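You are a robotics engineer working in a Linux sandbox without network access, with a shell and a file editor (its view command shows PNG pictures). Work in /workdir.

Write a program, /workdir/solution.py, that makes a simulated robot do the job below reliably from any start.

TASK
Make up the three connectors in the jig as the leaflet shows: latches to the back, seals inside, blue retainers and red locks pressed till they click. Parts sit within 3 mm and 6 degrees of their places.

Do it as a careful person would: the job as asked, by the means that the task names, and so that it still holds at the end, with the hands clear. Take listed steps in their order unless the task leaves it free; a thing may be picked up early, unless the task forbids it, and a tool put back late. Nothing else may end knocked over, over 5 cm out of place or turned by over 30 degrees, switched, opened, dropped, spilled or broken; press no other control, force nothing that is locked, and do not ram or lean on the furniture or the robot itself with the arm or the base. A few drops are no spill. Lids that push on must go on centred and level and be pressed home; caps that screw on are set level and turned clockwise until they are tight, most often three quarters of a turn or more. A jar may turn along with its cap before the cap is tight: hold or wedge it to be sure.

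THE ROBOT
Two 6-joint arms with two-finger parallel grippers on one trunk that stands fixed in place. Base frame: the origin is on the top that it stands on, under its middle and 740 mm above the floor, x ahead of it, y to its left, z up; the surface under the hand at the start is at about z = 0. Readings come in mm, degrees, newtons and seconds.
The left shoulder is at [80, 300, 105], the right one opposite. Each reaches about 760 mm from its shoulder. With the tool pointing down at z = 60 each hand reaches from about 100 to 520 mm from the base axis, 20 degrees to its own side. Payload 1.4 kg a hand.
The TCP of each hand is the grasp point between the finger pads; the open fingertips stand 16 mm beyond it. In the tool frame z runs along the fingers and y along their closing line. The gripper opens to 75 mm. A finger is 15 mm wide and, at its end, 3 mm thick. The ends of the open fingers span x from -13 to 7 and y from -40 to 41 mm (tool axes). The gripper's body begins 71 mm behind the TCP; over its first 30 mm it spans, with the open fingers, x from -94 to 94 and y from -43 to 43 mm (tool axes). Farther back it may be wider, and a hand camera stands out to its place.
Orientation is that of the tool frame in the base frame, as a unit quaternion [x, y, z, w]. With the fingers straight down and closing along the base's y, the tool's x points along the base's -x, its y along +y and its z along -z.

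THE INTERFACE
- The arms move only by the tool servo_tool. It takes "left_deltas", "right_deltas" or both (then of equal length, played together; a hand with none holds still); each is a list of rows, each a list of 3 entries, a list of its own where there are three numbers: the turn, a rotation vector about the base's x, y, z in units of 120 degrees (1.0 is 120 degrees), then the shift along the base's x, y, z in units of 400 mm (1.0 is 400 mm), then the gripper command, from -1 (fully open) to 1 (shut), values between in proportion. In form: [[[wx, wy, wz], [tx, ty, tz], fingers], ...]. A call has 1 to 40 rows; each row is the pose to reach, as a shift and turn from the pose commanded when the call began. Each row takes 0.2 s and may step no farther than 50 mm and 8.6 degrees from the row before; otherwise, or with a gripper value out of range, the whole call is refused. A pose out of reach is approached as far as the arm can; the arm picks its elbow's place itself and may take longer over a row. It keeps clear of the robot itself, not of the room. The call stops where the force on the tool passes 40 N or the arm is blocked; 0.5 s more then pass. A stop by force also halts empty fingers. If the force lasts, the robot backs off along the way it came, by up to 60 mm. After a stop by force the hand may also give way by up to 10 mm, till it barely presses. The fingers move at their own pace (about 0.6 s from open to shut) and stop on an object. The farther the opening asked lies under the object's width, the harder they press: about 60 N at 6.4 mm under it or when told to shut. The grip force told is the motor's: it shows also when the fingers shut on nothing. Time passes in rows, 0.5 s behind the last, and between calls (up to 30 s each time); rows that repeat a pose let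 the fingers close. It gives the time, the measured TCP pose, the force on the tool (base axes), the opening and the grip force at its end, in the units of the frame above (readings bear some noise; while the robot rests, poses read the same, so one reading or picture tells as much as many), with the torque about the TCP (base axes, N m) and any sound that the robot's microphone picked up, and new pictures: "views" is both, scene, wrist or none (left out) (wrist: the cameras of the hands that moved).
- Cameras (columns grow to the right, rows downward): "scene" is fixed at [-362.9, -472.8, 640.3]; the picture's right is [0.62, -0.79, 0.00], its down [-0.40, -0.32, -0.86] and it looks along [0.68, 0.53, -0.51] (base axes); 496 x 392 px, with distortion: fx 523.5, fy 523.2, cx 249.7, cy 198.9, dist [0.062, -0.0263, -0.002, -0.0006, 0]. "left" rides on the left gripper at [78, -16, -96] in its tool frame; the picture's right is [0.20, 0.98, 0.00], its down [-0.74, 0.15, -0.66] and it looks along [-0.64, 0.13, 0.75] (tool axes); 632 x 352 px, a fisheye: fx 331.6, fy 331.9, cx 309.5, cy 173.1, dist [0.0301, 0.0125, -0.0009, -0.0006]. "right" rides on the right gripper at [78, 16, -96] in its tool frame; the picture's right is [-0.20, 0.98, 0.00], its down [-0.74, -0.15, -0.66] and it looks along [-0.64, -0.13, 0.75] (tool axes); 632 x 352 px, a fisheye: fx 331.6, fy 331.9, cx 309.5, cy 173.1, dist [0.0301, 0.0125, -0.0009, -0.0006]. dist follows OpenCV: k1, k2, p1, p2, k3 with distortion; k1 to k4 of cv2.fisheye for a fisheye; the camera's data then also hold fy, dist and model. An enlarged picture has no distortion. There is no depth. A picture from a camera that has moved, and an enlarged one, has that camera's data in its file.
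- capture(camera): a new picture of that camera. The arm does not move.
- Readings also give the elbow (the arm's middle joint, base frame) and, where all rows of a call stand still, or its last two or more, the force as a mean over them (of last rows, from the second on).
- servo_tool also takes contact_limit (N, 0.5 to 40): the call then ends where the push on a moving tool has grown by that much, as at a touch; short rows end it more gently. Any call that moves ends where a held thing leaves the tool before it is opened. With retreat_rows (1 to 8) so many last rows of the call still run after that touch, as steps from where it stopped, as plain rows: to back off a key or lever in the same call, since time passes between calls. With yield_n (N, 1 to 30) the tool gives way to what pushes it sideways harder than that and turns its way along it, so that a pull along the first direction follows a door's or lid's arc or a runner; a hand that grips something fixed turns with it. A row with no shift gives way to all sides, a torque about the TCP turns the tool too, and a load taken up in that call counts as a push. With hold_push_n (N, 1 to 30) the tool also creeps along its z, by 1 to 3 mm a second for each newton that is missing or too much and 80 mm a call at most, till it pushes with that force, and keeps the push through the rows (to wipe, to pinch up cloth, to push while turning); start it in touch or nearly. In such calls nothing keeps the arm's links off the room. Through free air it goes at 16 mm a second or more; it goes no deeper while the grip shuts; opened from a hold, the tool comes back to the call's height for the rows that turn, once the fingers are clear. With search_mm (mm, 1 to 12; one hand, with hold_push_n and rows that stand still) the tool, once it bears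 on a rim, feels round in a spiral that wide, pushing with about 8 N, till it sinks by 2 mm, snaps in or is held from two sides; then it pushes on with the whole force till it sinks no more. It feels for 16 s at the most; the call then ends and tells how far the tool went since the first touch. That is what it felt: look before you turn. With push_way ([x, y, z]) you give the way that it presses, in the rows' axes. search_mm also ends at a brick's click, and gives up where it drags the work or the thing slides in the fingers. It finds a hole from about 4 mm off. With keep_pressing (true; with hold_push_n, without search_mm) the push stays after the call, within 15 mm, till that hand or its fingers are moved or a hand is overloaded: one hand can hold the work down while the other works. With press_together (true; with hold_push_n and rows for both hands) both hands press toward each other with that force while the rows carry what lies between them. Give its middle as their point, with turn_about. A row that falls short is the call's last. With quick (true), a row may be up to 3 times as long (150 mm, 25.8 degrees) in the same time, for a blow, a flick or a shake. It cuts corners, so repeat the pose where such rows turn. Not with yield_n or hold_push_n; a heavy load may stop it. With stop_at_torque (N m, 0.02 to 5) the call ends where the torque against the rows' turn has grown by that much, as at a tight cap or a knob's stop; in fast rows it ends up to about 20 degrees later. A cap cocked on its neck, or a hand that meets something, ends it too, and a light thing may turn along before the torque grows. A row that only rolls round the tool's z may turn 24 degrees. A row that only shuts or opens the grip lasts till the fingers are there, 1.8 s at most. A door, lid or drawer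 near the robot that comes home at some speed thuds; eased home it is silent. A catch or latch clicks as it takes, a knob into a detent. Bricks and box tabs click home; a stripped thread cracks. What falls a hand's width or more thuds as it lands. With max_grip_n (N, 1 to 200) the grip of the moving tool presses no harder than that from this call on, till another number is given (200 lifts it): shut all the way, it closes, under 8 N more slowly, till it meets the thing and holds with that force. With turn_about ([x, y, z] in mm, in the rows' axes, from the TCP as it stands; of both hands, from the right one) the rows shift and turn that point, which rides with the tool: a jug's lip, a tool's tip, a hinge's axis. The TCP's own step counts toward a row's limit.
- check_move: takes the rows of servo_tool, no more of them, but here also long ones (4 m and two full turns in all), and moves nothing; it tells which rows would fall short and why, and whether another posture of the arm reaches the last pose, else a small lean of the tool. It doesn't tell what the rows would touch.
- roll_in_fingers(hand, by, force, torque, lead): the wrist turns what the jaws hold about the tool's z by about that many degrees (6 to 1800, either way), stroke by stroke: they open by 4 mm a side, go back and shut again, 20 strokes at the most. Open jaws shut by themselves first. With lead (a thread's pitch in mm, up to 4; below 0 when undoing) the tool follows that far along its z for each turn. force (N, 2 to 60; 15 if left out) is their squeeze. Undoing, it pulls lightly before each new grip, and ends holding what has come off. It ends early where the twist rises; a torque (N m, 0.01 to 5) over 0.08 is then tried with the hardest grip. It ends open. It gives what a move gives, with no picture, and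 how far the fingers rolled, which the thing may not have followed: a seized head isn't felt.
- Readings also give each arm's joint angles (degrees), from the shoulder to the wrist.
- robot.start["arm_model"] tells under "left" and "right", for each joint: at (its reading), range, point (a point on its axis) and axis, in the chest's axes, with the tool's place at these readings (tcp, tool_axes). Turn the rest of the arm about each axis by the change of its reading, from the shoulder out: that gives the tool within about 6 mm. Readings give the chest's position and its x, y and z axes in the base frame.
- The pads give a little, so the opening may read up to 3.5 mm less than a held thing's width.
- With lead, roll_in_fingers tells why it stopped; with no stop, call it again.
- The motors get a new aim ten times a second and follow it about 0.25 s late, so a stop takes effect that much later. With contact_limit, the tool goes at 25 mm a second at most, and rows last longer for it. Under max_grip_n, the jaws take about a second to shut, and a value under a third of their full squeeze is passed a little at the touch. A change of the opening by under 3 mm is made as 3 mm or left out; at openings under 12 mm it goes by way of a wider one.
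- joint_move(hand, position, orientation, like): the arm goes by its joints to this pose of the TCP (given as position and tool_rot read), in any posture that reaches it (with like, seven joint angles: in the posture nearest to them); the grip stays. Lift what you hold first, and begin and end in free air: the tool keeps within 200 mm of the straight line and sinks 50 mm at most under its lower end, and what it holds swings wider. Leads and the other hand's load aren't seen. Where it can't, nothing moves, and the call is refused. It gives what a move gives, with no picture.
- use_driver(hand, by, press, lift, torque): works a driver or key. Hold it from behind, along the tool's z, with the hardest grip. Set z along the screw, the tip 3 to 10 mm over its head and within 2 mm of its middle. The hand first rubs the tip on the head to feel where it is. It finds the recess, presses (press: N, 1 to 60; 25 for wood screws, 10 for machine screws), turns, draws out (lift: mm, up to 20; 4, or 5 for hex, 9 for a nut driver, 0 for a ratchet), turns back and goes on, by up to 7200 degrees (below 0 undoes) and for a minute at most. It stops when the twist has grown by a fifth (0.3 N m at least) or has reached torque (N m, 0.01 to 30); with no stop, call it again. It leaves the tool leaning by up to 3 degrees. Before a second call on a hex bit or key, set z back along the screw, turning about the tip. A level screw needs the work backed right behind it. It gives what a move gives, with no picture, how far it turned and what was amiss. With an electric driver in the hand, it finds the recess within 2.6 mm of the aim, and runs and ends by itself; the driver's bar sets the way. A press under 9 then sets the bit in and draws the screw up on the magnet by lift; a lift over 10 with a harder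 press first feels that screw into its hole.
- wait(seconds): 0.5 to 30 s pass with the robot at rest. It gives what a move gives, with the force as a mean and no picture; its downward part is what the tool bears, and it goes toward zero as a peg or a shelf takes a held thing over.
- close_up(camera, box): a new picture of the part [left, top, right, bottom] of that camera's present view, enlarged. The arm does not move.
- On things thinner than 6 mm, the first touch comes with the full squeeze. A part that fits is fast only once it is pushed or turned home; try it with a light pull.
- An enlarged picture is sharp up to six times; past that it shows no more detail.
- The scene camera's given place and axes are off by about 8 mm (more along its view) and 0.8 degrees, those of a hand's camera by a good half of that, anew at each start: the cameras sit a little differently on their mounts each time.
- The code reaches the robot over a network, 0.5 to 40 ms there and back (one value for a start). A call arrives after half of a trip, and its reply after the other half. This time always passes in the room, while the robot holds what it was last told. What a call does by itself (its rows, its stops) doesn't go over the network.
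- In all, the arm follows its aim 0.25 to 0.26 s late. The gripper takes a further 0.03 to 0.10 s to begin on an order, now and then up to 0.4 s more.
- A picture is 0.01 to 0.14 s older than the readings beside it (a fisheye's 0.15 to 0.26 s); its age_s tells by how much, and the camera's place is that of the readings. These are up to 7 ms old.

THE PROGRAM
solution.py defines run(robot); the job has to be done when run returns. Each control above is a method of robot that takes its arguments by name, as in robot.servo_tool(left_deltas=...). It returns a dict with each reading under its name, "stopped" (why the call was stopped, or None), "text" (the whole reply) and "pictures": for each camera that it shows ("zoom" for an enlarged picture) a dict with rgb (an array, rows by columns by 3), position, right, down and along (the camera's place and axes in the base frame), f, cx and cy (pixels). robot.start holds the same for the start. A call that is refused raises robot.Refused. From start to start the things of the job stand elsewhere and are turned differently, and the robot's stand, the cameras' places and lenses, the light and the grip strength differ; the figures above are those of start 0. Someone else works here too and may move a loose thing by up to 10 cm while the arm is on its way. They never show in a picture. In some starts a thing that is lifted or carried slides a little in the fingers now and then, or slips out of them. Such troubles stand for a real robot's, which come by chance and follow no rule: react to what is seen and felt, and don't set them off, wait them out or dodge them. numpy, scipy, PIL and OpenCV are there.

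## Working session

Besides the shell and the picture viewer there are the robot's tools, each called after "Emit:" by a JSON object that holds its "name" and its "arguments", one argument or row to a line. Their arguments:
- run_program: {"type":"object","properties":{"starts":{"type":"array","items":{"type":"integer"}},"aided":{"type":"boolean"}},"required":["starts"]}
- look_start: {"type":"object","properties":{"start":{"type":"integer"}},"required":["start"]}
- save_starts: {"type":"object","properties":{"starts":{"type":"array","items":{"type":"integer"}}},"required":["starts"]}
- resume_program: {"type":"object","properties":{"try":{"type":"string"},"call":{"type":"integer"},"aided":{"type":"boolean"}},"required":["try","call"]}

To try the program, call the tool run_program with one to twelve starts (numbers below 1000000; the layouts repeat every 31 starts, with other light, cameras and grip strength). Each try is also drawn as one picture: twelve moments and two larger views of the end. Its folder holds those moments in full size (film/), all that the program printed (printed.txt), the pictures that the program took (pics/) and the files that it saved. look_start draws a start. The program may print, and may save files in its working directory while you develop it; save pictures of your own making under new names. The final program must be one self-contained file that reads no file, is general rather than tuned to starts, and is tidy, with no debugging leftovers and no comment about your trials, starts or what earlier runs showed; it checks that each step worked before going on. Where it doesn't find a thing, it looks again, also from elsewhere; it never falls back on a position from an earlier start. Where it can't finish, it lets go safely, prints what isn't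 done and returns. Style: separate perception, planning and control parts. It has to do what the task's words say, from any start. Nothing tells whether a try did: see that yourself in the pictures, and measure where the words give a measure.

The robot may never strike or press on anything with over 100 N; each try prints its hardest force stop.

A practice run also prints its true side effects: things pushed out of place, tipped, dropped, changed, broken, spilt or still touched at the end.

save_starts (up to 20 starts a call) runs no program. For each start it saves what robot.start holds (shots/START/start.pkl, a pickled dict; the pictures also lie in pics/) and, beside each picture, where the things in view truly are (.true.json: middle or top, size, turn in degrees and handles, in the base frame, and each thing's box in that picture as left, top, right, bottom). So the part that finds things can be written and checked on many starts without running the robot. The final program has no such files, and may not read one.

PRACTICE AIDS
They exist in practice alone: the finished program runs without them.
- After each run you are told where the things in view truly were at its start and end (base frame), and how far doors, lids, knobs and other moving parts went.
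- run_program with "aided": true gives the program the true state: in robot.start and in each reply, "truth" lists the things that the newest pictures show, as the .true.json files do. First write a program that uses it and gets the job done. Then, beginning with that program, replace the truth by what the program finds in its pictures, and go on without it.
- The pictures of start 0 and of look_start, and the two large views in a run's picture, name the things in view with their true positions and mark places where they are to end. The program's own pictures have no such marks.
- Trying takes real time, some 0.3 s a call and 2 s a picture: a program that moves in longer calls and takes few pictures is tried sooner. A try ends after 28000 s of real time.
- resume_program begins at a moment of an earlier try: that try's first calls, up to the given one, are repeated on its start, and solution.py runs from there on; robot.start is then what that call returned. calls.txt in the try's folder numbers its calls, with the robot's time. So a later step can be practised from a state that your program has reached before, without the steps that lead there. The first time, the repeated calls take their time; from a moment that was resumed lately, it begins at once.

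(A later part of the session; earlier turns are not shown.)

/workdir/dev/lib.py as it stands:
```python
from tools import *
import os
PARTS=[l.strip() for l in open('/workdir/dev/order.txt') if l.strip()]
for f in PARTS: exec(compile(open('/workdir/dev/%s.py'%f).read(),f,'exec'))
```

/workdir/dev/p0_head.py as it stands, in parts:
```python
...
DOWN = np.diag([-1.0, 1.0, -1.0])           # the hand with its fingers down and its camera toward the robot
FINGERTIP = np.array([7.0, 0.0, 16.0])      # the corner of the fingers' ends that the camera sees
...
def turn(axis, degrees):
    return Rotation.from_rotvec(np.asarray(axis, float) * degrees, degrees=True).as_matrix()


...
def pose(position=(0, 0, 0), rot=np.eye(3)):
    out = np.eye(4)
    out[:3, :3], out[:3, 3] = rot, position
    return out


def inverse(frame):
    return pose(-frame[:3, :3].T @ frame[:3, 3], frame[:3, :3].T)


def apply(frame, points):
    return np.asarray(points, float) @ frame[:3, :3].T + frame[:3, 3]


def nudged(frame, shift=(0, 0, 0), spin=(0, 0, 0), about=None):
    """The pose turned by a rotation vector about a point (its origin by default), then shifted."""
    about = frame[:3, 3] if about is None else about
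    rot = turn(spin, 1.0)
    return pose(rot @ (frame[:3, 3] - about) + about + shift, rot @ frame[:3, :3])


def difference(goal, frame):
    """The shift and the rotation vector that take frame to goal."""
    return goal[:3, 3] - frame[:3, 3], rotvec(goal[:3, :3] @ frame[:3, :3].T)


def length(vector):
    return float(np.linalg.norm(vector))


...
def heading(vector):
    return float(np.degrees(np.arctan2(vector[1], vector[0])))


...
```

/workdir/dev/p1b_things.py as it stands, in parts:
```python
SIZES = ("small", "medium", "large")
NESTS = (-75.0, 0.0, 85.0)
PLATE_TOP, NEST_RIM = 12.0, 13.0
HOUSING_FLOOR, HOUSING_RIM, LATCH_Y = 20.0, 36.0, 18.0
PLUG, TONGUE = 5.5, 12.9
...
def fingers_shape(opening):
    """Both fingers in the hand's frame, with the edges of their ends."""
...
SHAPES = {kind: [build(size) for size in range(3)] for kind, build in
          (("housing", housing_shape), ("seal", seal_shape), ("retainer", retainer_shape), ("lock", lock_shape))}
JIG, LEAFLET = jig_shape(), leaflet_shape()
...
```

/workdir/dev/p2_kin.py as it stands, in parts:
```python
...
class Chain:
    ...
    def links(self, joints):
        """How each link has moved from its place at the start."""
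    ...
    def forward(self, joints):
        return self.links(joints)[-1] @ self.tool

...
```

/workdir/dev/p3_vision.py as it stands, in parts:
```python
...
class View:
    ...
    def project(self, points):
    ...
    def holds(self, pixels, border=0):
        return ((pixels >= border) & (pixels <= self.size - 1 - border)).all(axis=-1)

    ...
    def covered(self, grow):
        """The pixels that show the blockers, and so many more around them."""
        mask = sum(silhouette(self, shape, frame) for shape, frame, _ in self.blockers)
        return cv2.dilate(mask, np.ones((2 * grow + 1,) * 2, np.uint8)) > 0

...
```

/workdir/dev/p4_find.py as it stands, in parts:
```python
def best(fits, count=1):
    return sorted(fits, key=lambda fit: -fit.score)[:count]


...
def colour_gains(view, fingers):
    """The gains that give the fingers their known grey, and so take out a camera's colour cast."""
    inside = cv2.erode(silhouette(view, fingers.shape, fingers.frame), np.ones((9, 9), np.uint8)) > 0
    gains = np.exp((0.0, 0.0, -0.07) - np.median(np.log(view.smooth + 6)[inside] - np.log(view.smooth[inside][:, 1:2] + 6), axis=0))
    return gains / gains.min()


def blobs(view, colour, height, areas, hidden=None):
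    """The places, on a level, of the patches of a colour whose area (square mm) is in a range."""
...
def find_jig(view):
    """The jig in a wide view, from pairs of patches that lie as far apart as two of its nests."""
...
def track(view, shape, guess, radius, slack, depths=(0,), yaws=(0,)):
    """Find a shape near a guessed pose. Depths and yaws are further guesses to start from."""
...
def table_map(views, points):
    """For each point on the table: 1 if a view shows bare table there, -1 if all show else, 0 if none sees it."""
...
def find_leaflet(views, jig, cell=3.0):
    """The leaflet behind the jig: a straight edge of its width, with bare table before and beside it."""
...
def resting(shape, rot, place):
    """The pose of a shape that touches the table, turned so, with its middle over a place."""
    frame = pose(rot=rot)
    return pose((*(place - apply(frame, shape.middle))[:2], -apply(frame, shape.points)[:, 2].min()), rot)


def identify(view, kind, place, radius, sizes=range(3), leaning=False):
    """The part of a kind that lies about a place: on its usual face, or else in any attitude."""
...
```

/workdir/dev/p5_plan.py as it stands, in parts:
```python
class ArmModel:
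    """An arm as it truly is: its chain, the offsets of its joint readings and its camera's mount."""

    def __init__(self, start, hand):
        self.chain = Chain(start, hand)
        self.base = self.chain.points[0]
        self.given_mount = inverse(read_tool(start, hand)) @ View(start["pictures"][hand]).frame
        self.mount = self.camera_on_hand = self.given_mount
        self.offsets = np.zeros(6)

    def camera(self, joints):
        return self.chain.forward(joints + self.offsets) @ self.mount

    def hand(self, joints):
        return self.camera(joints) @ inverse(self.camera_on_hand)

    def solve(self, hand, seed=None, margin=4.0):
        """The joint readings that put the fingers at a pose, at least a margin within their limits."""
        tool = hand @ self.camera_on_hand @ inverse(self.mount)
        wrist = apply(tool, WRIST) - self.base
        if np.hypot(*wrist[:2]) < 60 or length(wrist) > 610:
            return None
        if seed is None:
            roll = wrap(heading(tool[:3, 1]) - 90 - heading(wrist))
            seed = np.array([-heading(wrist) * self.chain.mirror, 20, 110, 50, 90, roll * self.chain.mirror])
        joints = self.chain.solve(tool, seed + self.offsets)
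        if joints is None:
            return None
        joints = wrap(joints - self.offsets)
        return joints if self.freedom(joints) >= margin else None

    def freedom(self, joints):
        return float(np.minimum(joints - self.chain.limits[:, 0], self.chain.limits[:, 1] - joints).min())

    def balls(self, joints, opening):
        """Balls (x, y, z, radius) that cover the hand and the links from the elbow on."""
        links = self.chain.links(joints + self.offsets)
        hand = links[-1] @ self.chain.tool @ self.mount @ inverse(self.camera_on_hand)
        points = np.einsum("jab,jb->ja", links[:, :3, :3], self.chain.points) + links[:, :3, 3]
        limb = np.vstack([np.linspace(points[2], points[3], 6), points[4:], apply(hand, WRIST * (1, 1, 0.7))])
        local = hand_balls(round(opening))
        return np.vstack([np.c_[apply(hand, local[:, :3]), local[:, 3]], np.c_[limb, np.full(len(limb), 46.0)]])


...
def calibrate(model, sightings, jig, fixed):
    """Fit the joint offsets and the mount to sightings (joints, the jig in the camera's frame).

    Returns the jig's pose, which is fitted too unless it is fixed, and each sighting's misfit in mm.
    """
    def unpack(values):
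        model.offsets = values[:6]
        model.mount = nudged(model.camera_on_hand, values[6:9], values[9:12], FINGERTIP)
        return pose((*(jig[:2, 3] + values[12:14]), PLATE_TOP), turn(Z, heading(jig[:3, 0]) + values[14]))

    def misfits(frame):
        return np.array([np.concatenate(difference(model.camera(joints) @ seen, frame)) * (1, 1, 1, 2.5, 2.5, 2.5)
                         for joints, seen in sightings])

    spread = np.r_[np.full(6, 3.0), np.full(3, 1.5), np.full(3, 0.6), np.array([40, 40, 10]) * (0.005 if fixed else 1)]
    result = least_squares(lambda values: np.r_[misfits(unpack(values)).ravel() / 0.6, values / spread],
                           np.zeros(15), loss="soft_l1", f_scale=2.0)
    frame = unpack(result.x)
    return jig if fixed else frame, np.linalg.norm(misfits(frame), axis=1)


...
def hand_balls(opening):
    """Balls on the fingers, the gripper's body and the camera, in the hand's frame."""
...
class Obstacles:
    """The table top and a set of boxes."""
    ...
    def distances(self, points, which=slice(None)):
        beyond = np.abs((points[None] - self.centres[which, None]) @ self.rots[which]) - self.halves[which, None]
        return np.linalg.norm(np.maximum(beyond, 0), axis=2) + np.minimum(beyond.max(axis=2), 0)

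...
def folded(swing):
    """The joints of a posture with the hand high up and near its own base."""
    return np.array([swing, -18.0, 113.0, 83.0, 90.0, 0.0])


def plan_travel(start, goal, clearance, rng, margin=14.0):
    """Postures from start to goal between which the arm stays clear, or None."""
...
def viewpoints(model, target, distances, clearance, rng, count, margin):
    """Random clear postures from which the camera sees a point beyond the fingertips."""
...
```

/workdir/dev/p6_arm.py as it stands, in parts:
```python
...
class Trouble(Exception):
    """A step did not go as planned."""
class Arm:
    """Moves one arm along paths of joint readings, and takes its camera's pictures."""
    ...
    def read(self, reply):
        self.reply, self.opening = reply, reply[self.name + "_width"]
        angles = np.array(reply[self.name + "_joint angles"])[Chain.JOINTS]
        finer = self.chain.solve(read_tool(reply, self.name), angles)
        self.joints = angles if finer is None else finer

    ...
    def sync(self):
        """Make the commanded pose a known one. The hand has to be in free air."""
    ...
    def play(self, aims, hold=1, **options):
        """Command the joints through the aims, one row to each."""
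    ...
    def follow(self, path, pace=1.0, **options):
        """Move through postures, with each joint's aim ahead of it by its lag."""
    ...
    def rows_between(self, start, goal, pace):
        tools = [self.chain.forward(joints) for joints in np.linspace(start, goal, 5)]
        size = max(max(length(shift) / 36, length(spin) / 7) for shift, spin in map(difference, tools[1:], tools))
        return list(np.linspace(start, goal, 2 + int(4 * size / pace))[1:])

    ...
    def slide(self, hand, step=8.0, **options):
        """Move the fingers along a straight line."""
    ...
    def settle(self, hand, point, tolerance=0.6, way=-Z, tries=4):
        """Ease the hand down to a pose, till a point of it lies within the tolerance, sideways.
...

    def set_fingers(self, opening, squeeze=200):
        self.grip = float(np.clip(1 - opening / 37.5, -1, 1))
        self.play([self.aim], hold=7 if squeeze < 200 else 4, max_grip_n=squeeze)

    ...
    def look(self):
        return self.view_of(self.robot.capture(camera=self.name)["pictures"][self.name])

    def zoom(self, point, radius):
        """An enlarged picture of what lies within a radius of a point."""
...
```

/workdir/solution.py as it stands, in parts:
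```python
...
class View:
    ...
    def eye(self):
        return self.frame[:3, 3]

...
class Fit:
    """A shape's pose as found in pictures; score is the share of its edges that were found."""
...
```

```bash
cd /workdir && python - <<'E'
s=open('dev/p5_plan.py').read()
s=s.replace('''its chain, the offsets of its joint readings and its camera's mount."""''','''its chain, its stand, the offsets of its joint readings and its camera's mount."""''')
s=s.replace("        self.offsets = np.zeros(6)\n","        self.offsets, self.stand = np.zeros(6), np.eye(4)\n")
s=s.replace("return self.chain.forward(joints + self.offsets) @ self.mount","return self.stand @ self.chain.forward(joints + self.offsets) @ self.mount")
s=s.replace("tool = hand @ self.camera_on_hand @ inverse(self.mount)","tool = inverse(self.stand) @ hand @ self.camera_on_hand @ inverse(self.mount)")
s=s.replace("links = self.chain.links(joints + self.offsets)","links = self.stand @ self.chain.links(joints + self.offsets)")
s=s.replace('''Fit the joint offsets and the mount to''','''Fit the joint offsets, the mount and the stand to''')
s=s.replace("""        return pose((*(jig[:2, 3] + values[12:14]), PLATE_TOP), turn(Z, heading(jig[:3, 0]) + values[14]))""","""        model.stand = nudged(np.eye(4), values[12:15], (*values[15:17], 0), model.base)
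        return pose((*(jig[:2, 3] + values[17:19]), PLATE_TOP), turn(Z, heading(jig[:3, 0]) + values[19]))""")
s=s.replace("""    spread = np.r_[np.full(6, 3.0), np.full(3, 1.5), np.full(3, 0.6), np.array([40, 40, 10]) * (0.005 if fixed else 1)]""","""    spread = np.r_[1.0, 1.0, 1.0, 3.0, 3.0, 5.0, np.full(3, 1.5), np.full(3, 0.6), 3.0, 3.0, 2.0, 0.6, 0.6,
                   np.array([40, 40, 10]) * (0.005 if fixed else 1)]""").replace("np.zeros(15), loss","np.zeros(20), loss")
s=s.replace("""    def balls(self, joints, opening):
        \"\"\"Balls (x, y, z, radius) that cover the hand and the links from the elbow on.\"\"\"""","""    def balls(self, joints, opening, load=()):
        \"\"\"Balls (x, y, z, radius) that cover the hand, the points of its load and the links from the elbow on.\"\"\"""")
s=s.replace("        local = hand_balls(round(opening))\n","        local = np.vstack([hand_balls(round(opening)), *(np.r_[point, 0.0] for point in load)])\n")
s+='''

class Scene:
    """What is known of the work place. A part is named by its kind and size."""

    def __init__(self, bases):
        self.fixed = [(ROBOT_STAND, np.eye(4))] + [(ARM_FOOT, pose((*base[:2], 0))) for base in bases]
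        self.jig = self.leaflet = None
        self.parts, self.seated, self.spots = {}, set(), []

    def things(self, skip=None):
        fixtures = [(shape, frame) for shape, frame in ((JIG, self.jig), (LEAFLET, self.leaflet)) if frame is not None]
        return fixtures + [(shape_of(part), frame) for part, frame in self.parts.items() if part != skip]

    def obstacles(self, balls, skip=None):
        return Obstacles(self.fixed + [(shape.blocks, frame) for shape, frame in self.things(skip)], balls)

    def receiver(self, part):
        """The shape and pose of what takes a part."""
        housing = ("housing", part[1])
        return (JIG, self.jig) if part == housing else (shape_of(housing), self.parts[housing])

    def seat(self, part):
        return self.receiver(part)[1] @ seat_in_receiver(part)


class Grasp:
    """The hand's pose in a part's frame, the width between the fingers there, and what speaks against it."""

    def __init__(self, rot, on_part, on_hand, width, cost):
        self.frame = pose(on_part - rot @ on_hand, rot)
        self.width, self.opening, self.cost = width, width + 14, cost


def grasps(part, frame, to_insert):
    """The ways to take a part that lies at a pose, either to insert it or only to move it."""
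    kind, shape = part[0], shape_of(part)
    wide = shape.high[0] - shape.low[0]
    front = turn(Z, 90) @ DOWN
    if kind == "lock":
        flat = turn(X, -90 * np.sign(frame[2, 1]))
        facing = flat @ turn(Z, 0 if frame[2, 1] < 0 else 180) @ turn(Z, 180) @ front
        head = np.array([0, 0, TONGUE + 7.55])
        if to_insert:
            return [Grasp(facing @ turn(Y, -tilt), head, (-3.0, 0, 12.7), wide, 28 - tilt) for tilt in (28, 20)]
        return [Grasp(facing @ turn(Z, yaw), head, (1.0, 0, 12.8), wide, 0) for yaw in (0, 180)]
    tips = {"housing": 22.0, "seal": 5.2 if to_insert else 3.0, "retainer": PLUG + 1.5}[kind]
    ways = [Grasp(turn(Z, yaw) @ front, tips * Z, (0.5, 0, 16), wide, 0) for yaw in (0, 180)]
    if kind == "housing" or not to_insert:
        deep = shape.high[1] - shape.low[1]
        ways += [Grasp(turn(Z, yaw) @ front, (0, shape.middle[1], tips), (0.5, 0, 16), deep, 10) for yaw in (90, 270)]
    return ways


def twins(part):
    """The turns of a part that make no difference to it."""
    return [np.eye(4)] if part[0] == "housing" else [np.eye(4), pose(rot=turn(Z, 180))]


def discomfort(model, hand, opening, obstacles, lift=LIFT):
    """How awkward it is to come straight down to a pose of the hand; infinite where that can't be done."""
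    joints, cost = None, 0.0
    for height, least in ((0, 0.0), (lift / 3, 0.5), (lift, 3.0)):
        joints = model.solve(nudged(hand, height * Z), joints, margin=2.5)
        if joints is None:
            return np.inf
        gap = obstacles.clearance(model.balls(joints, opening), table=height > 0)
        if gap < least:
            return np.inf
        cost = max(cost, 4 * max(0, 3 - gap) + 1.5 * max(0, 12 - model.freedom(joints)))
    return cost + 0.1 * max(0, length(hand[:2, 3] - model.base[:2]) - 330)


def plan_fetch(scene, part, models, obstacles, shunned):
    """Choose the arm and the grasp for a part, and where to set it down first if it can't go straight in.

    models and obstacles are by arm; shunned counts the failures so far by (arm, index of the grasp).
    """
    frame, seat, shape = scene.parts[part], scene.seat(part), shape_of(part)

    def at(name, place, grasp):
        return discomfort(models[name], place @ grasp.frame, grasp.opening, obstacles[name])

    @lru_cache(maxsize=None)
    def at_seat(name, index):
        grasp = grasps(part, frame, True)[index]
        upright = Grasp(turn(Z, 90) @ DOWN, shape.high * Z, (0, 0, 5), grasp.width, 0) if part[0] == "lock" else grasp
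        return min(at(name, nudged(seat, 8 * Z) @ twin, upright) for twin in twins(part))

    def ways_in(place):
        return [(at_seat(name, index) + grasp.cost + at(name, place, grasp), name, index, grasp)
                for name in models for index, grasp in enumerate(grasps(part, place, True))
                if np.isfinite(at_seat(name, index))]

    plans = [(cost + 25 * shunned[name, index], name, index, grasp, None) for cost, name, index, grasp in ways_in(frame)]
    lifts = [(at(name, frame, grasp) + grasp.cost + 25 * shunned[name, -1 - index], name, -1 - index, grasp)
             for name in models for index, grasp in enumerate(grasps(part, frame, False))]
    lifts = [lift for lift in lifts if np.isfinite(lift[0])]
    usual = turn(X, 90 * np.sign(frame[2, 1]) if part[0] == "lock" else 0)

    def detour(spot):
        return 30 + 0.03 * (length(spot - frame[:3, 3]) + length(spot - seat[:3, 3]))

    anywhere = next(iter(obstacles.values()))
    for spot in sorted(scene.spots, key=detour) if lifts else ():
        if min((plan[0] for plan in plans), default=np.inf) < detour(spot) + min(lift[0] for lift in lifts) + 4:
            break
        if anywhere.distances(spot[None] + 10 * Z).min() < 50:
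            continue
        for yaw in range(0, 360, 30):
            place = resting(shape, turn(Z, yaw) @ usual, spot)
            onward = min((way[0] for way in ways_in(place)), default=np.inf)
            if onward < 25:
                plans += [(cost + at(name, place, grasp) + 2 * onward + detour(spot), name, index, grasp, place)
                          for cost, name, index, grasp in lifts]
    plans = [plan for plan in plans if np.isfinite(plan[0])]
    return min(plans, key=lambda plan: plan[0])[1:] if plans else None
'''
open('dev/p5_plan.py','w').write(s)
s=open('dev/p1b_things.py').read()
s+='''ROBOT_STAND = np.array([[(-55, -55, 0), (55, 55, 95)], [(-200, -30, 0), (25, 30, 600)]], float)
ARM_FOOT = np.array([[(-42, -42, 0), (55, 42, 140)], [(-40, -100, 0), (40, 100, 12)]], float)
LIFT = 42.0     # how high over a part the hand comes to look at it


def shape_of(part):
    return SHAPES[part[0]][part[1]]


def name_of(part):
    return f"{SIZES[part[1]]} {part[0]}"


def seat_in_receiver(part):
    """Where a part belongs in the jig's frame (a housing) or in its housing's frame."""
    return pose({"housing": (NESTS[part[1]], 0, 0.5), "seal": (0, 0, HOUSING_FLOOR), "retainer": (0, 0, HOUSING_RIM - PLUG),
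                 "lock": (0, LATCH_Y, HOUSING_RIM - TONGUE)}[part[0]])
'''
open('dev/p1b_things.py','w').write(s)
s=open('dev/p6_arm.py').read()
s=s.replace('''    def set_fingers(''','''    def push(self, hand, point, force):
        """Aim at a pose and so far beyond it that a point of the hand presses straight down with a force."""
        joints = self.reach(hand)
        tool, jacobian = self.chain.jacobian(joints)
        lever = hand[:3, :3] @ point
        torques = np.degrees(jacobian[:3].T @ (-force * Z)) / 1000 + jacobian[3:].T @ np.cross(lever / 1000, -force * Z)
        self.play(self.rows_between(self.aim, joints + self.lead + np.degrees(torques / self.STIFFNESS), 0.12), hold=2)

    def set_fingers(''')
open('dev/p6_arm.py','w').write(s)
E
cat > dev/p7_bench.py <<'E'


class Bench:
    """The two arms at the work place: safe travel, calibration and the search for the parts."""

    def __init__(self, robot):
        self.arms = {name: Arm(robot, name) for name in ("left", "right")}
        self.scene = Scene([arm.model.base for arm in self.arms.values()])
        self.rng = np.random.default_rng(0)
        self.views = []

    def other(self, arm):
        return next(other for other in self.arms.values() if other is not arm)

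    def obstacles(self, arm, skip=None):
        other = self.other(arm)
        return self.scene.obstacles(other.model.balls(other.joints, 75)[-9:], skip)

    def clearance(self, arm, skip=None, load=(), floor=0.0):
        """A function of the joints: the gap to the obstacles, and to a level that the hand is to stay over."""
        obstacles = self.obstacles(arm, skip)

        def gap(joints):
            balls = arm.model.balls(joints, arm.opening, load)
            return min(obstacles.clearance(balls), (balls[:, 2] - balls[:, 3]).min() - floor)
        return gap

    def travel(self, arm, joints, skip=None, load=(), floor=32.0):
        if not arm.synced and not len(load):
            arm.sync()
        route = plan_travel(arm.joints, joints, self.clearance(arm, skip, load, floor), self.rng)
        if route is None:
            raise Trouble(f"no free way for the {arm.name} arm")
        arm.follow(route, pace=0.7 if len(load) else 1.0)

    def park(self, arm):
        if np.abs(arm.joints - folded(-35)).max() > 4:
            self.travel(arm, folded(-35))

    def see(self, view, skip=None):
        """Let a view know the things that may hide others in it."""
        view.blockers += [(shape, frame, 0.4) for shape, frame in self.scene.things(skip) if shape is not LEAFLET]
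        return view

    def prepare(self):
        """Fold the arms, learn where the fingers are in their cameras, then find the jig and the leaflet."""
        for arm in self.arms.values():
            arm.sync()
            arm.follow([folded(arm.joints[0])])
            self.find_fingers(arm)
        for arm in self.arms.values():
            views = self.swing(arm, range(100, -81, -30), folded)
            jig = max(map(find_jig, views), key=lambda fit: fit.score * min(fit.support, 90))
            if jig.score > 0.75:
                self.scene.jig = pose((*jig.frame[:2, 3], PLATE_TOP), turn(Z, heading(jig.frame[:3, 0])))
                self.scene.leaflet = find_leaflet(views, self.scene.jig).frame
                self.calibrate(arm)
                for view in views:
                    view.frame = arm.model.camera(view.joints)
                    view.blockers = [(view.blockers[0][0], arm.model.hand(view.joints), 0.8)]
                self.scene.leaflet = find_leaflet(views, self.scene.jig).frame
                self.scene.spots = bare_spots(views, self.scene.jig)
                return
            arm.follow([folded(-35)])
        raise Trouble("the jig was not found")

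    def find_fingers(self, arm):
        for swing in (-35, -15, -55, 10):
            arm.follow([folded(swing)])
            view = arm.zoom(apply(arm.hand, FINGERTIP), 56)
            view.frame, view.blockers = arm.model.given_mount, []
            fingers = find_fingers(view, arm.opening)
            if fingers.score > 0.85:
                arm.model.mount = arm.model.camera_on_hand = inverse(fingers.frame) @ view.frame
                arm.gains = colour_gains(view, fingers)
                return
        raise Trouble(f"the {arm.name} camera does not show the fingers")

    def swing(self, arm, swings, posture):
        views = []
        for swing in swings:
            arm.follow([posture(swing)])
            views.append(arm.look())
        return views

    def calibrate(self, arm):
        """Look at the jig from postures that differ widely, and fit the arm's model to what is seen."""
        scene, first = self.scene, not self.other(arm).calibrated
        self.park(self.other(arm))
        farthest = max(300, length(scene.jig[:2, 3] - arm.model.base[:2]) - 150)
        postures = viewpoints(arm.model, scene.jig[:3, 3], (200, farthest), self.clearance(arm, floor=55), self.rng, 40, 28)
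        visited, sightings = [folded(0) + 300], []
        while postures and len(sightings) < 9 and len(visited) < 18:
            postures.sort(key=lambda joints: min(length((joints - old) * (1, 1, 1, 1, 1, 0.5)) for old in visited))
            visited.append(postures.pop())
            self.travel(arm, visited[-1], floor=55)
            fit = find_jig(arm.look()) if len(sightings) < 3 else Fit(JIG, scene.jig, 1.0)
            if fit.score > 0.6:
                view = arm.zoom(apply(fit.frame, JIG.middle), 135)
                fit = track(view, JIG, fit.frame, 10, (10, 3), depths=(-6, 0, 6))
                if fit.score > 0.85:
                    sightings.append((view.joints, inverse(view.frame) @ fit.frame))
                    scene.jig, misfits = calibrate(arm.model, sightings, scene.jig, not first)
        if len(sightings) < 4 or np.median(misfits) > 3:
            raise Trouble(f"the {arm.name} arm could not be calibrated")
        arm.calibrated = True

    def inspect(self, arm, kinds, leaning, rejected):
        """Look for patches of the parts' colours in the camera's view, and enlarge those that are new."""
        scene, wide = self.scene, arm.look()
        wide.blockers += [(shape, frame, 0) for shape, frame in scene.things()]
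        hidden = wide.covered(3)
        hidden[int(0.84 * wide.size[1]):] = True
        for kind in kinds:
            shape = SHAPES[kind][0]
            for place in blobs(wide, shape.colour, 20 if kind == "housing" else 7, (60, 4000), hidden):
                sizes = [size for size in range(3) if (kind, size) not in scene.seated]
                if (length(place - wide.eye) > 620 or not wide.holds(wide.project(place)[0], 8)
                        or sum(length(place - old) < 20 for old in rejected) >= 2
                        or all((kind, size) in scene.parts for size in sizes)):
                    continue
                fit = identify(self.see(arm.zoom(place, 48)), kind, place, 22, sizes, leaning)
                part = (kind, SHAPES[kind].index(fit.shape))
                if convincing(fit) and part not in scene.parts:
                    scene.parts[part] = fit.frame
                else:
                    rejected.append(place)

    def survey(self, wanted):
        """Search with one arm and then the other, from more and more postures, till the parts are found."""
        def missing():
            return sorted({part[0] for part in wanted if part not in self.scene.parts})

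        def near(swing):
            return np.array([swing, -29.0, 123.0, 84.0, 90.0, 0.0])

        def far(swing):
            return np.array([swing, -12.0, 88.0, 84.0, 90.0, 0.0])

        first, second = sorted(self.arms.values(), key=lambda arm: not arm.calibrated)
        for leaning, arm, posture in ((False, first, near), (False, first, far), (True, first, near), (True, first, far),
                                      (False, second, near), (True, second, far)):
            rejected = []
            for swing in range(-90, 111, 25) if posture is near else range(100, -81, -25):
                if not missing():
                    return
                self.enlist(arm)
                if self.clearance(arm)(posture(swing)) > 15:
                    self.travel(arm, posture(swing))
                    self.inspect(arm, missing(), leaning, rejected)

    def enlist(self, arm):
        """Get an arm ready for work, with the other one out of its way."""
        self.park(self.other(arm))
        if not arm.calibrated:
            self.calibrate(arm)
E
cat >> dev/p4_find.py <<'E'


def convincing(fit):
    return fit.score > (0.72 if fit.shape.colour == "white" else 0.85) and fit.support > 25


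def bare_spots(views, jig, cell=5.0):
    """Places about the jig where the views show nothing but table within 40 mm."""
    xs, ys = np.meshgrid(np.arange(-400, 400, cell), np.arange(-250, 150, cell))
    grid = apply(pose((*jig[:2, 3], 0), jig[:3, :3]), np.stack([xs, ys, 0 * xs], axis=-1))
    bare = cv2.distanceTransform(np.pad(table_map(views, grid) > 0, 1).astype(np.uint8), cv2.DIST_L2, 5)[1:-1, 1:-1]
    return list(grid[::6, ::6][bare[::6, ::6] * cell > 40])
E
cat > dev/p8_job.py <<'E'


class Job:
    """The steps that bring each part from the table to its seat."""
    SQUEEZE = {"housing": 35, "seal": 14, "retainer": 40, "lock": 14}

    def __init__(self, bench):
        self.bench, self.scene = bench, bench.scene

    def locate(self, arm, part, radius):
        """Find a loose part again, close to where it was last seen."""
        shape, frame = shape_of(part), self.scene.parts[part]
        view = self.bench.see(arm.zoom(apply(frame, shape.middle), 28 + radius), part)
        fit = track(view, shape, frame, radius, ((8, 8, 2), (1.5, 1.5, 8)), depths=(-3, 0, 3), yaws=(-6, 0, 6))
        if not convincing(fit):
            del self.scene.parts[part]
            raise Trouble(f"the {name_of(part)} is no longer where it was")
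        self.scene.parts[part] = fit.frame
        return fit.frame

    def in_hand(self, arm, part, guess, view=None):
        """The pose of a held part in the hand's frame."""
        shape = shape_of(part)
        view = view or arm.zoom(apply(arm.hand @ guess, shape.middle), 34)
        frame, blockers = view.frame, view.blockers
        view.frame, view.blockers = arm.model.camera_on_hand, [(fingers_shape(arm.opening), np.eye(4), 0.8)]
        fit = track(view, shape, guess, 6, ((2, 0.7, 2), (1.5, 6, 1.5)))
        if not convincing(fit):
            fit = best([fit] + [track(view, shape, nudged(guess, spin=angle * Y, about=PINCH), 10, ((6, 2, 6), (4, 12, 4)), (-4, 0, 4))
                                for angle in range(-60, 61, 12)])[0]
        view.frame, view.blockers = frame, blockers
        if not convincing(fit):
            raise Trouble(f"the {name_of(part)} is not seen in the fingers")
        return fit.frame

    def pick(self, arm, part, grasp):
        """Take a part from the table and lift it. Returns its pose in the hand."""
        scene, shape = self.scene, shape_of(part)
        hover = arm.model.solve(nudged(scene.parts[part] @ grasp.frame, LIFT * Z), margin=1)
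        if hover is None:
            raise Trouble(f"the {name_of(part)} is out of reach")
        arm.set_fingers(grasp.opening)
        self.bench.travel(arm, hover)
        frame = self.locate(arm, part, 14)
        for _ in range(3):
            goal = frame @ grasp.frame
            rise = apply(frame, shape.points)[:, 2].max() - apply(goal, FINGERTIP * Z)[2] + 6
            arm.settle(nudged(goal, rise * Z), PINCH, 1.0)
            arm.slide(goal, 30, pace=0.12)
            frame = self.locate(arm, part, 6)
            miss = apply(inverse(arm.hand) @ frame @ grasp.frame, PINCH) - PINCH
            if (np.abs(miss) < (1.5, 3.0, 1.0)).all():
                break
            arm.slide(nudged(arm.hand, (rise + 8) * Z), 30, pace=0.3)
        else:
            raise Trouble(f"the fingers would not settle round the {name_of(part)}")
        held = nudged(inverse(grasp.frame), -miss * (-1, 0, -1))
        arm.set_fingers(0, self.SQUEEZE[part[0]])
        if not -5 < arm.opening - grasp.width < 2.5:
            raise Trouble(f"the fingers did not close on the {name_of(part)}")
        arm.slide(nudged(arm.hand, LIFT * Z), pace=0.3)
        return self.in_hand(arm, part, held)

    def carry(self, arm, part, held, places, height):
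        """Carry a part to a height over the first of the places that the arm reaches well. Returns that place."""
        obstacles = self.bench.obstacles(arm, part)
        costs = [discomfort(arm.model, nudged(place @ inverse(held), 10 * Z), arm.opening, obstacles, height - 10) for place in places]
        if not np.isfinite(min(costs)):
            raise Trouble(f"the {name_of(part)} can't be brought there as it is held")
        place = places[int(np.argmin(costs))]
        joints = arm.model.solve(nudged(place @ inverse(held), height * Z), margin=1)
        self.bench.travel(arm, joints, part, apply(held, shape_of(part).points), floor=20)
        return place

    def let_go(self, arm, part, width):
        arm.set_fingers(width + 10)
        arm.slide(nudged(arm.hand, 35 * Z), pace=0.3)

    def set_down(self, arm, part, held, place):
        self.carry(arm, part, held, [place], LIFT)
        held = self.in_hand(arm, part, held)
        goal = place @ inverse(held)
        arm.slide(nudged(goal, -0.7 * Z), pace=0.2)
        self.scene.parts[part] = resting(shape_of(part), place[:3, :3], apply(arm.hand @ held, shape_of(part).middle))
        self.let_go(arm, part, arm.opening + 2)

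    def sight_seat(self, arm, part, held):
        """Measure a held part and its seat in one picture. Returns both."""
        shape, frame = self.scene.receiver(part)
        middle = (apply(arm.hand @ held, shape_of(part).middle) + self.scene.seat(part)[:3, 3]) / 2
        view = arm.zoom(middle, 45)
        held = self.in_hand(arm, part, held, view)
        view.blockers += [(shape_of(part), arm.hand @ held, 0.6)]
        view.blockers += [(other, place, 0.4) for other, place in self.scene.things(part) if other not in (shape, LEAFLET)]
        fit = track(view, shape, frame, 5, (1.5, 0.4 if shape is JIG else 1.0))
        if fit.score < 0.6:
            raise Trouble(f"the seat of the {name_of(part)} is not seen")
        return held, fit.frame @ seat_in_receiver(part)

    def enter(self, arm, part, held):
        """Line a held part up over its seat and lower it as far as the fingers allow."""
        depth = {"housing": NEST_RIM - 0.5, "seal": HOUSING_RIM - HOUSING_FLOOR, "retainer": PLUG, "lock": TONGUE}[part[0]]
        places = [nudged(self.scene.seat(part), depth * Z) @ twin for twin in twins(part)]
        place = self.carry(arm, part, held, places, 24)
        twin = next(twin for twin, other in zip(twins(part), places) if other is place)
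        held, seat = self.sight_seat(arm, part, held)
        for _ in range(4):
            arm.settle(nudged(seat @ twin @ inverse(held), (depth + 3.5) * Z), held[:3, 3], 0.5)
            held, seat = self.sight_seat(arm, part, held)
            shift, spin = difference(seat @ twin, arm.hand @ held)
            if length(shift[:2]) < 0.7 and length(spin) < 2.0:
                break
        return held, seat @ twin, depth

    def turn_lock(self, arm, part, held):
        """Swing a lock between the fingers, against the back of its latch, till it points along them."""
        housing = self.scene.receiver(part)[1]
        axes = turn(Z, heading(housing[:3, 0]))
        corner = apply(housing, (0, LATCH_Y + 7, HOUSING_RIM))
        for _ in range(4):
            angle = np.degrees(np.arctan2(-held[0, 2], -held[2, 2]))
            if angle < 12:
                return held
            tilt = float(np.clip(angle - 37, 0, 25))
            pivot = apply(held, (0, 0, TONGUE + 7.55))
            reach = TONGUE + 7.55

            def stage(lean, tilt, back):
                rot = axes @ turn(X, tilt) @ turn(Z, 90) @ DOWN
                centre = corner + axes @ (0, back + 1.75 + reach * np.sin(np.radians(lean)), reach * np.cos(np.radians(lean)) - 5)
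                return pose(centre - rot @ pivot, rot)

            first = stage(angle - tilt, tilt, 3)
            self.carry(arm, part, held, [first @ held], 24)
            arm.settle(nudged(first, 6 * Z), pivot, 1.2)
            arm.slide(first, pace=0.12)
            stages = [stage(lean, tilt, -1) for lean in np.linspace(angle - tilt, 0, 5)]
            stages += [stage(0, less, -1) for less in np.arange(tilt - 5, -1, -5)]
            arm.follow([arm.reach(hand) for hand in stages], pace=0.2)
            arm.slide(stage(0, 0, 5), pace=0.2)
            arm.slide(nudged(arm.hand, 22 * Z), pace=0.3)
            held = self.in_hand(arm, part, nudged(held, spin=-angle * Y, about=pivot))
        raise Trouble(f"the {name_of(part)} would not swing in the fingers")
E
sed -i 's/^WRIST = /PINCH = np.array([0.0, 0.0, 13.0])          # where small parts are held\nWRIST = /' dev/p0_head.py
printf 'p0_head\np1_shape\np1b_things\np3_vision\np4_find\np2_kin\np5_plan\np6_arm\np7_bench\np8_job\n' > dev/order.txt
cat > dev/t7.py <<'E'
from lib import *
from collections import Counter
# grasp sanity + planner
for s in (90,-90):
    fr=resting(SHAPES['lock'][0],turn(Z,20)@turn(X,s),np.array([300,100,0.]))
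    for g in grasps(('lock',0),fr,True)[:1]+grasps(('lock',0),fr,False)[:1]:
        H=fr@g.frame; print(s,'tongue',-fr[:3,2],'hand x',H[:3,0],'z',H[:3,2],'corners',apply(H,[[7,0,16],[-4,0,16],[-6.3,0,14]])[:,2], (inverse(g.frame))[:3,2])
E
python dev/t7.py
```

```text
90 tongue [-0.34  0.94 -0.  ] hand x [ 0.3  -0.83 -0.47] z [-0.16  0.44 -0.88] corners [-3.45  1.72  4.56] [ 0.88 -0.   -0.47]
90 tongue [-0.34  0.94 -0.  ] hand x [ 0.34 -0.94  0.  ] z [ 0.  0. -1.] corners [0.96 0.96 2.96] [ 1. -0. -0.]
-90 tongue [ 0.34 -0.94 -0.  ] hand x [-0.3   0.83 -0.47] z [ 0.16 -0.44 -0.88] corners [-3.45  1.72  4.56] [ 0.88 -0.   -0.47]
-90 tongue [ 0.34 -0.94 -0.  ] hand x [-0.34  0.94  0.  ] z [ 0.  0. -1.] corners [0.96 0.96 2.96] [ 1. -0. -0.]
```

```bash
cd /workdir && ls -la dev && cat dev/order.txt && cat dev/mk.sh
```

```text
total 216
drwxr-xr-x 2 agent agent  4096 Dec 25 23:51 .
drwxr-xr-x 8 agent agent  4096 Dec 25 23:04 ..
-rw-r--r-- 1 agent agent  1110 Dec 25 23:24 an1.py
-rw-r--r-- 1 agent agent  1985 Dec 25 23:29 an2.py
-rw-r--r-- 1 agent agent  2359 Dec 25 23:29 an3.py
-rw-r--r-- 1 agent agent   872 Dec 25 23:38 an4.py
-rw-r--r-- 1 agent agent   993 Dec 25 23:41 an5.py
-rw-r--r-- 1 agent agent  2932 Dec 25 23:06 base0.py
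-rw-r--r-- 1 agent agent   855 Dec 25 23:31 base1.py
-rw-r--r-- 1 agent agent  2155 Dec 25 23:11 cal1.py
-rw-r--r-- 1 agent agent  3056 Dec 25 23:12 cal2.py
-rw-r--r-- 1 agent agent  2127 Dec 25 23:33 cal3.py
-rw-r--r-- 1 agent agent  1759 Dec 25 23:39 e1.py
-rw-r--r-- 1 agent agent  4082 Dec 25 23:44 e2.py
-rw-r--r-- 1 agent agent  1705 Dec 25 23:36 fin1.py
-rw-r--r-- 1 agent agent  1325 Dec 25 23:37 fin2.py
-rw-r--r-- 1 agent agent  1182 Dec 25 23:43 fin3.py
-rw-r--r-- 1 agent agent  1457 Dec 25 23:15 kin_test.py
-rw-r--r-- 1 agent agent   177 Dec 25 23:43 lib.py
-rwxr-xr-x 1 agent agent   181 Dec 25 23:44 mk.sh
-rw-r--r-- 1 agent agent   744 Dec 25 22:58 mont.py
-rw-r--r-- 1 agent agent    84 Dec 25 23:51 order.txt
-rw-r--r-- 1 agent agent  2275 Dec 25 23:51 p0_head.py
-rw-r--r-- 1 agent agent  6714 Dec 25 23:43 p1_shape.py
-rw-r--r-- 1 agent agent  4571 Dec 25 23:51 p1b_things.py
-rw-r--r-- 1 agent agent  2457 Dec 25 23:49 p2_kin.py
-rw-r--r-- 1 agent agent 13014 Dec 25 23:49 p3_vision.py
-rw-r--r-- 1 agent agent  6832 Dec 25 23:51 p4_find.py
-rw-r--r-- 1 agent agent 13533 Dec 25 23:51 p5_plan.py
-rw-r--r-- 1 agent agent  6992 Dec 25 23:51 p6_arm.py
-rw-r--r-- 1 agent agent  7743 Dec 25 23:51 p7_bench.py
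-rw-r--r-- 1 agent agent  7736 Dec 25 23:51 p8_job.py
-rw-r--r-- 1 agent agent  4132 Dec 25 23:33 shapes_cal.py
-rw-r--r-- 1 agent agent   753 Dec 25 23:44 t1.py
-rw-r--r-- 1 agent agent   275 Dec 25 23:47 t2.py
-rw-r--r-- 1 agent agent  1382 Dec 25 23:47 t3.py
-rw-r--r-- 1 agent agent   693 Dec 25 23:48 t4.py
-rw-r--r-- 1 agent agent  1189 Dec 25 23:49 t5.py
-rw-r--r-- 1 agent agent  1825 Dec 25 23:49 t6.py
-rw-r--r-- 1 agent agent   411 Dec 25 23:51 t7.py
-rw-r--r-- 1 agent agent   808 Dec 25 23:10 tools.py
p0_head
p1_shape
p1b_things
p3_vision
p4_find
p2_kin
p5_plan
p6_arm
p7_bench
p8_job
#!/bin/bash
cd /workdir; (for f in $(cat dev/order.txt) "$@"; do cat dev/$f.py; done) > solution.py; python -c "import ast;ast.parse(open('solution.py').read())"; wc -l solution.py
```

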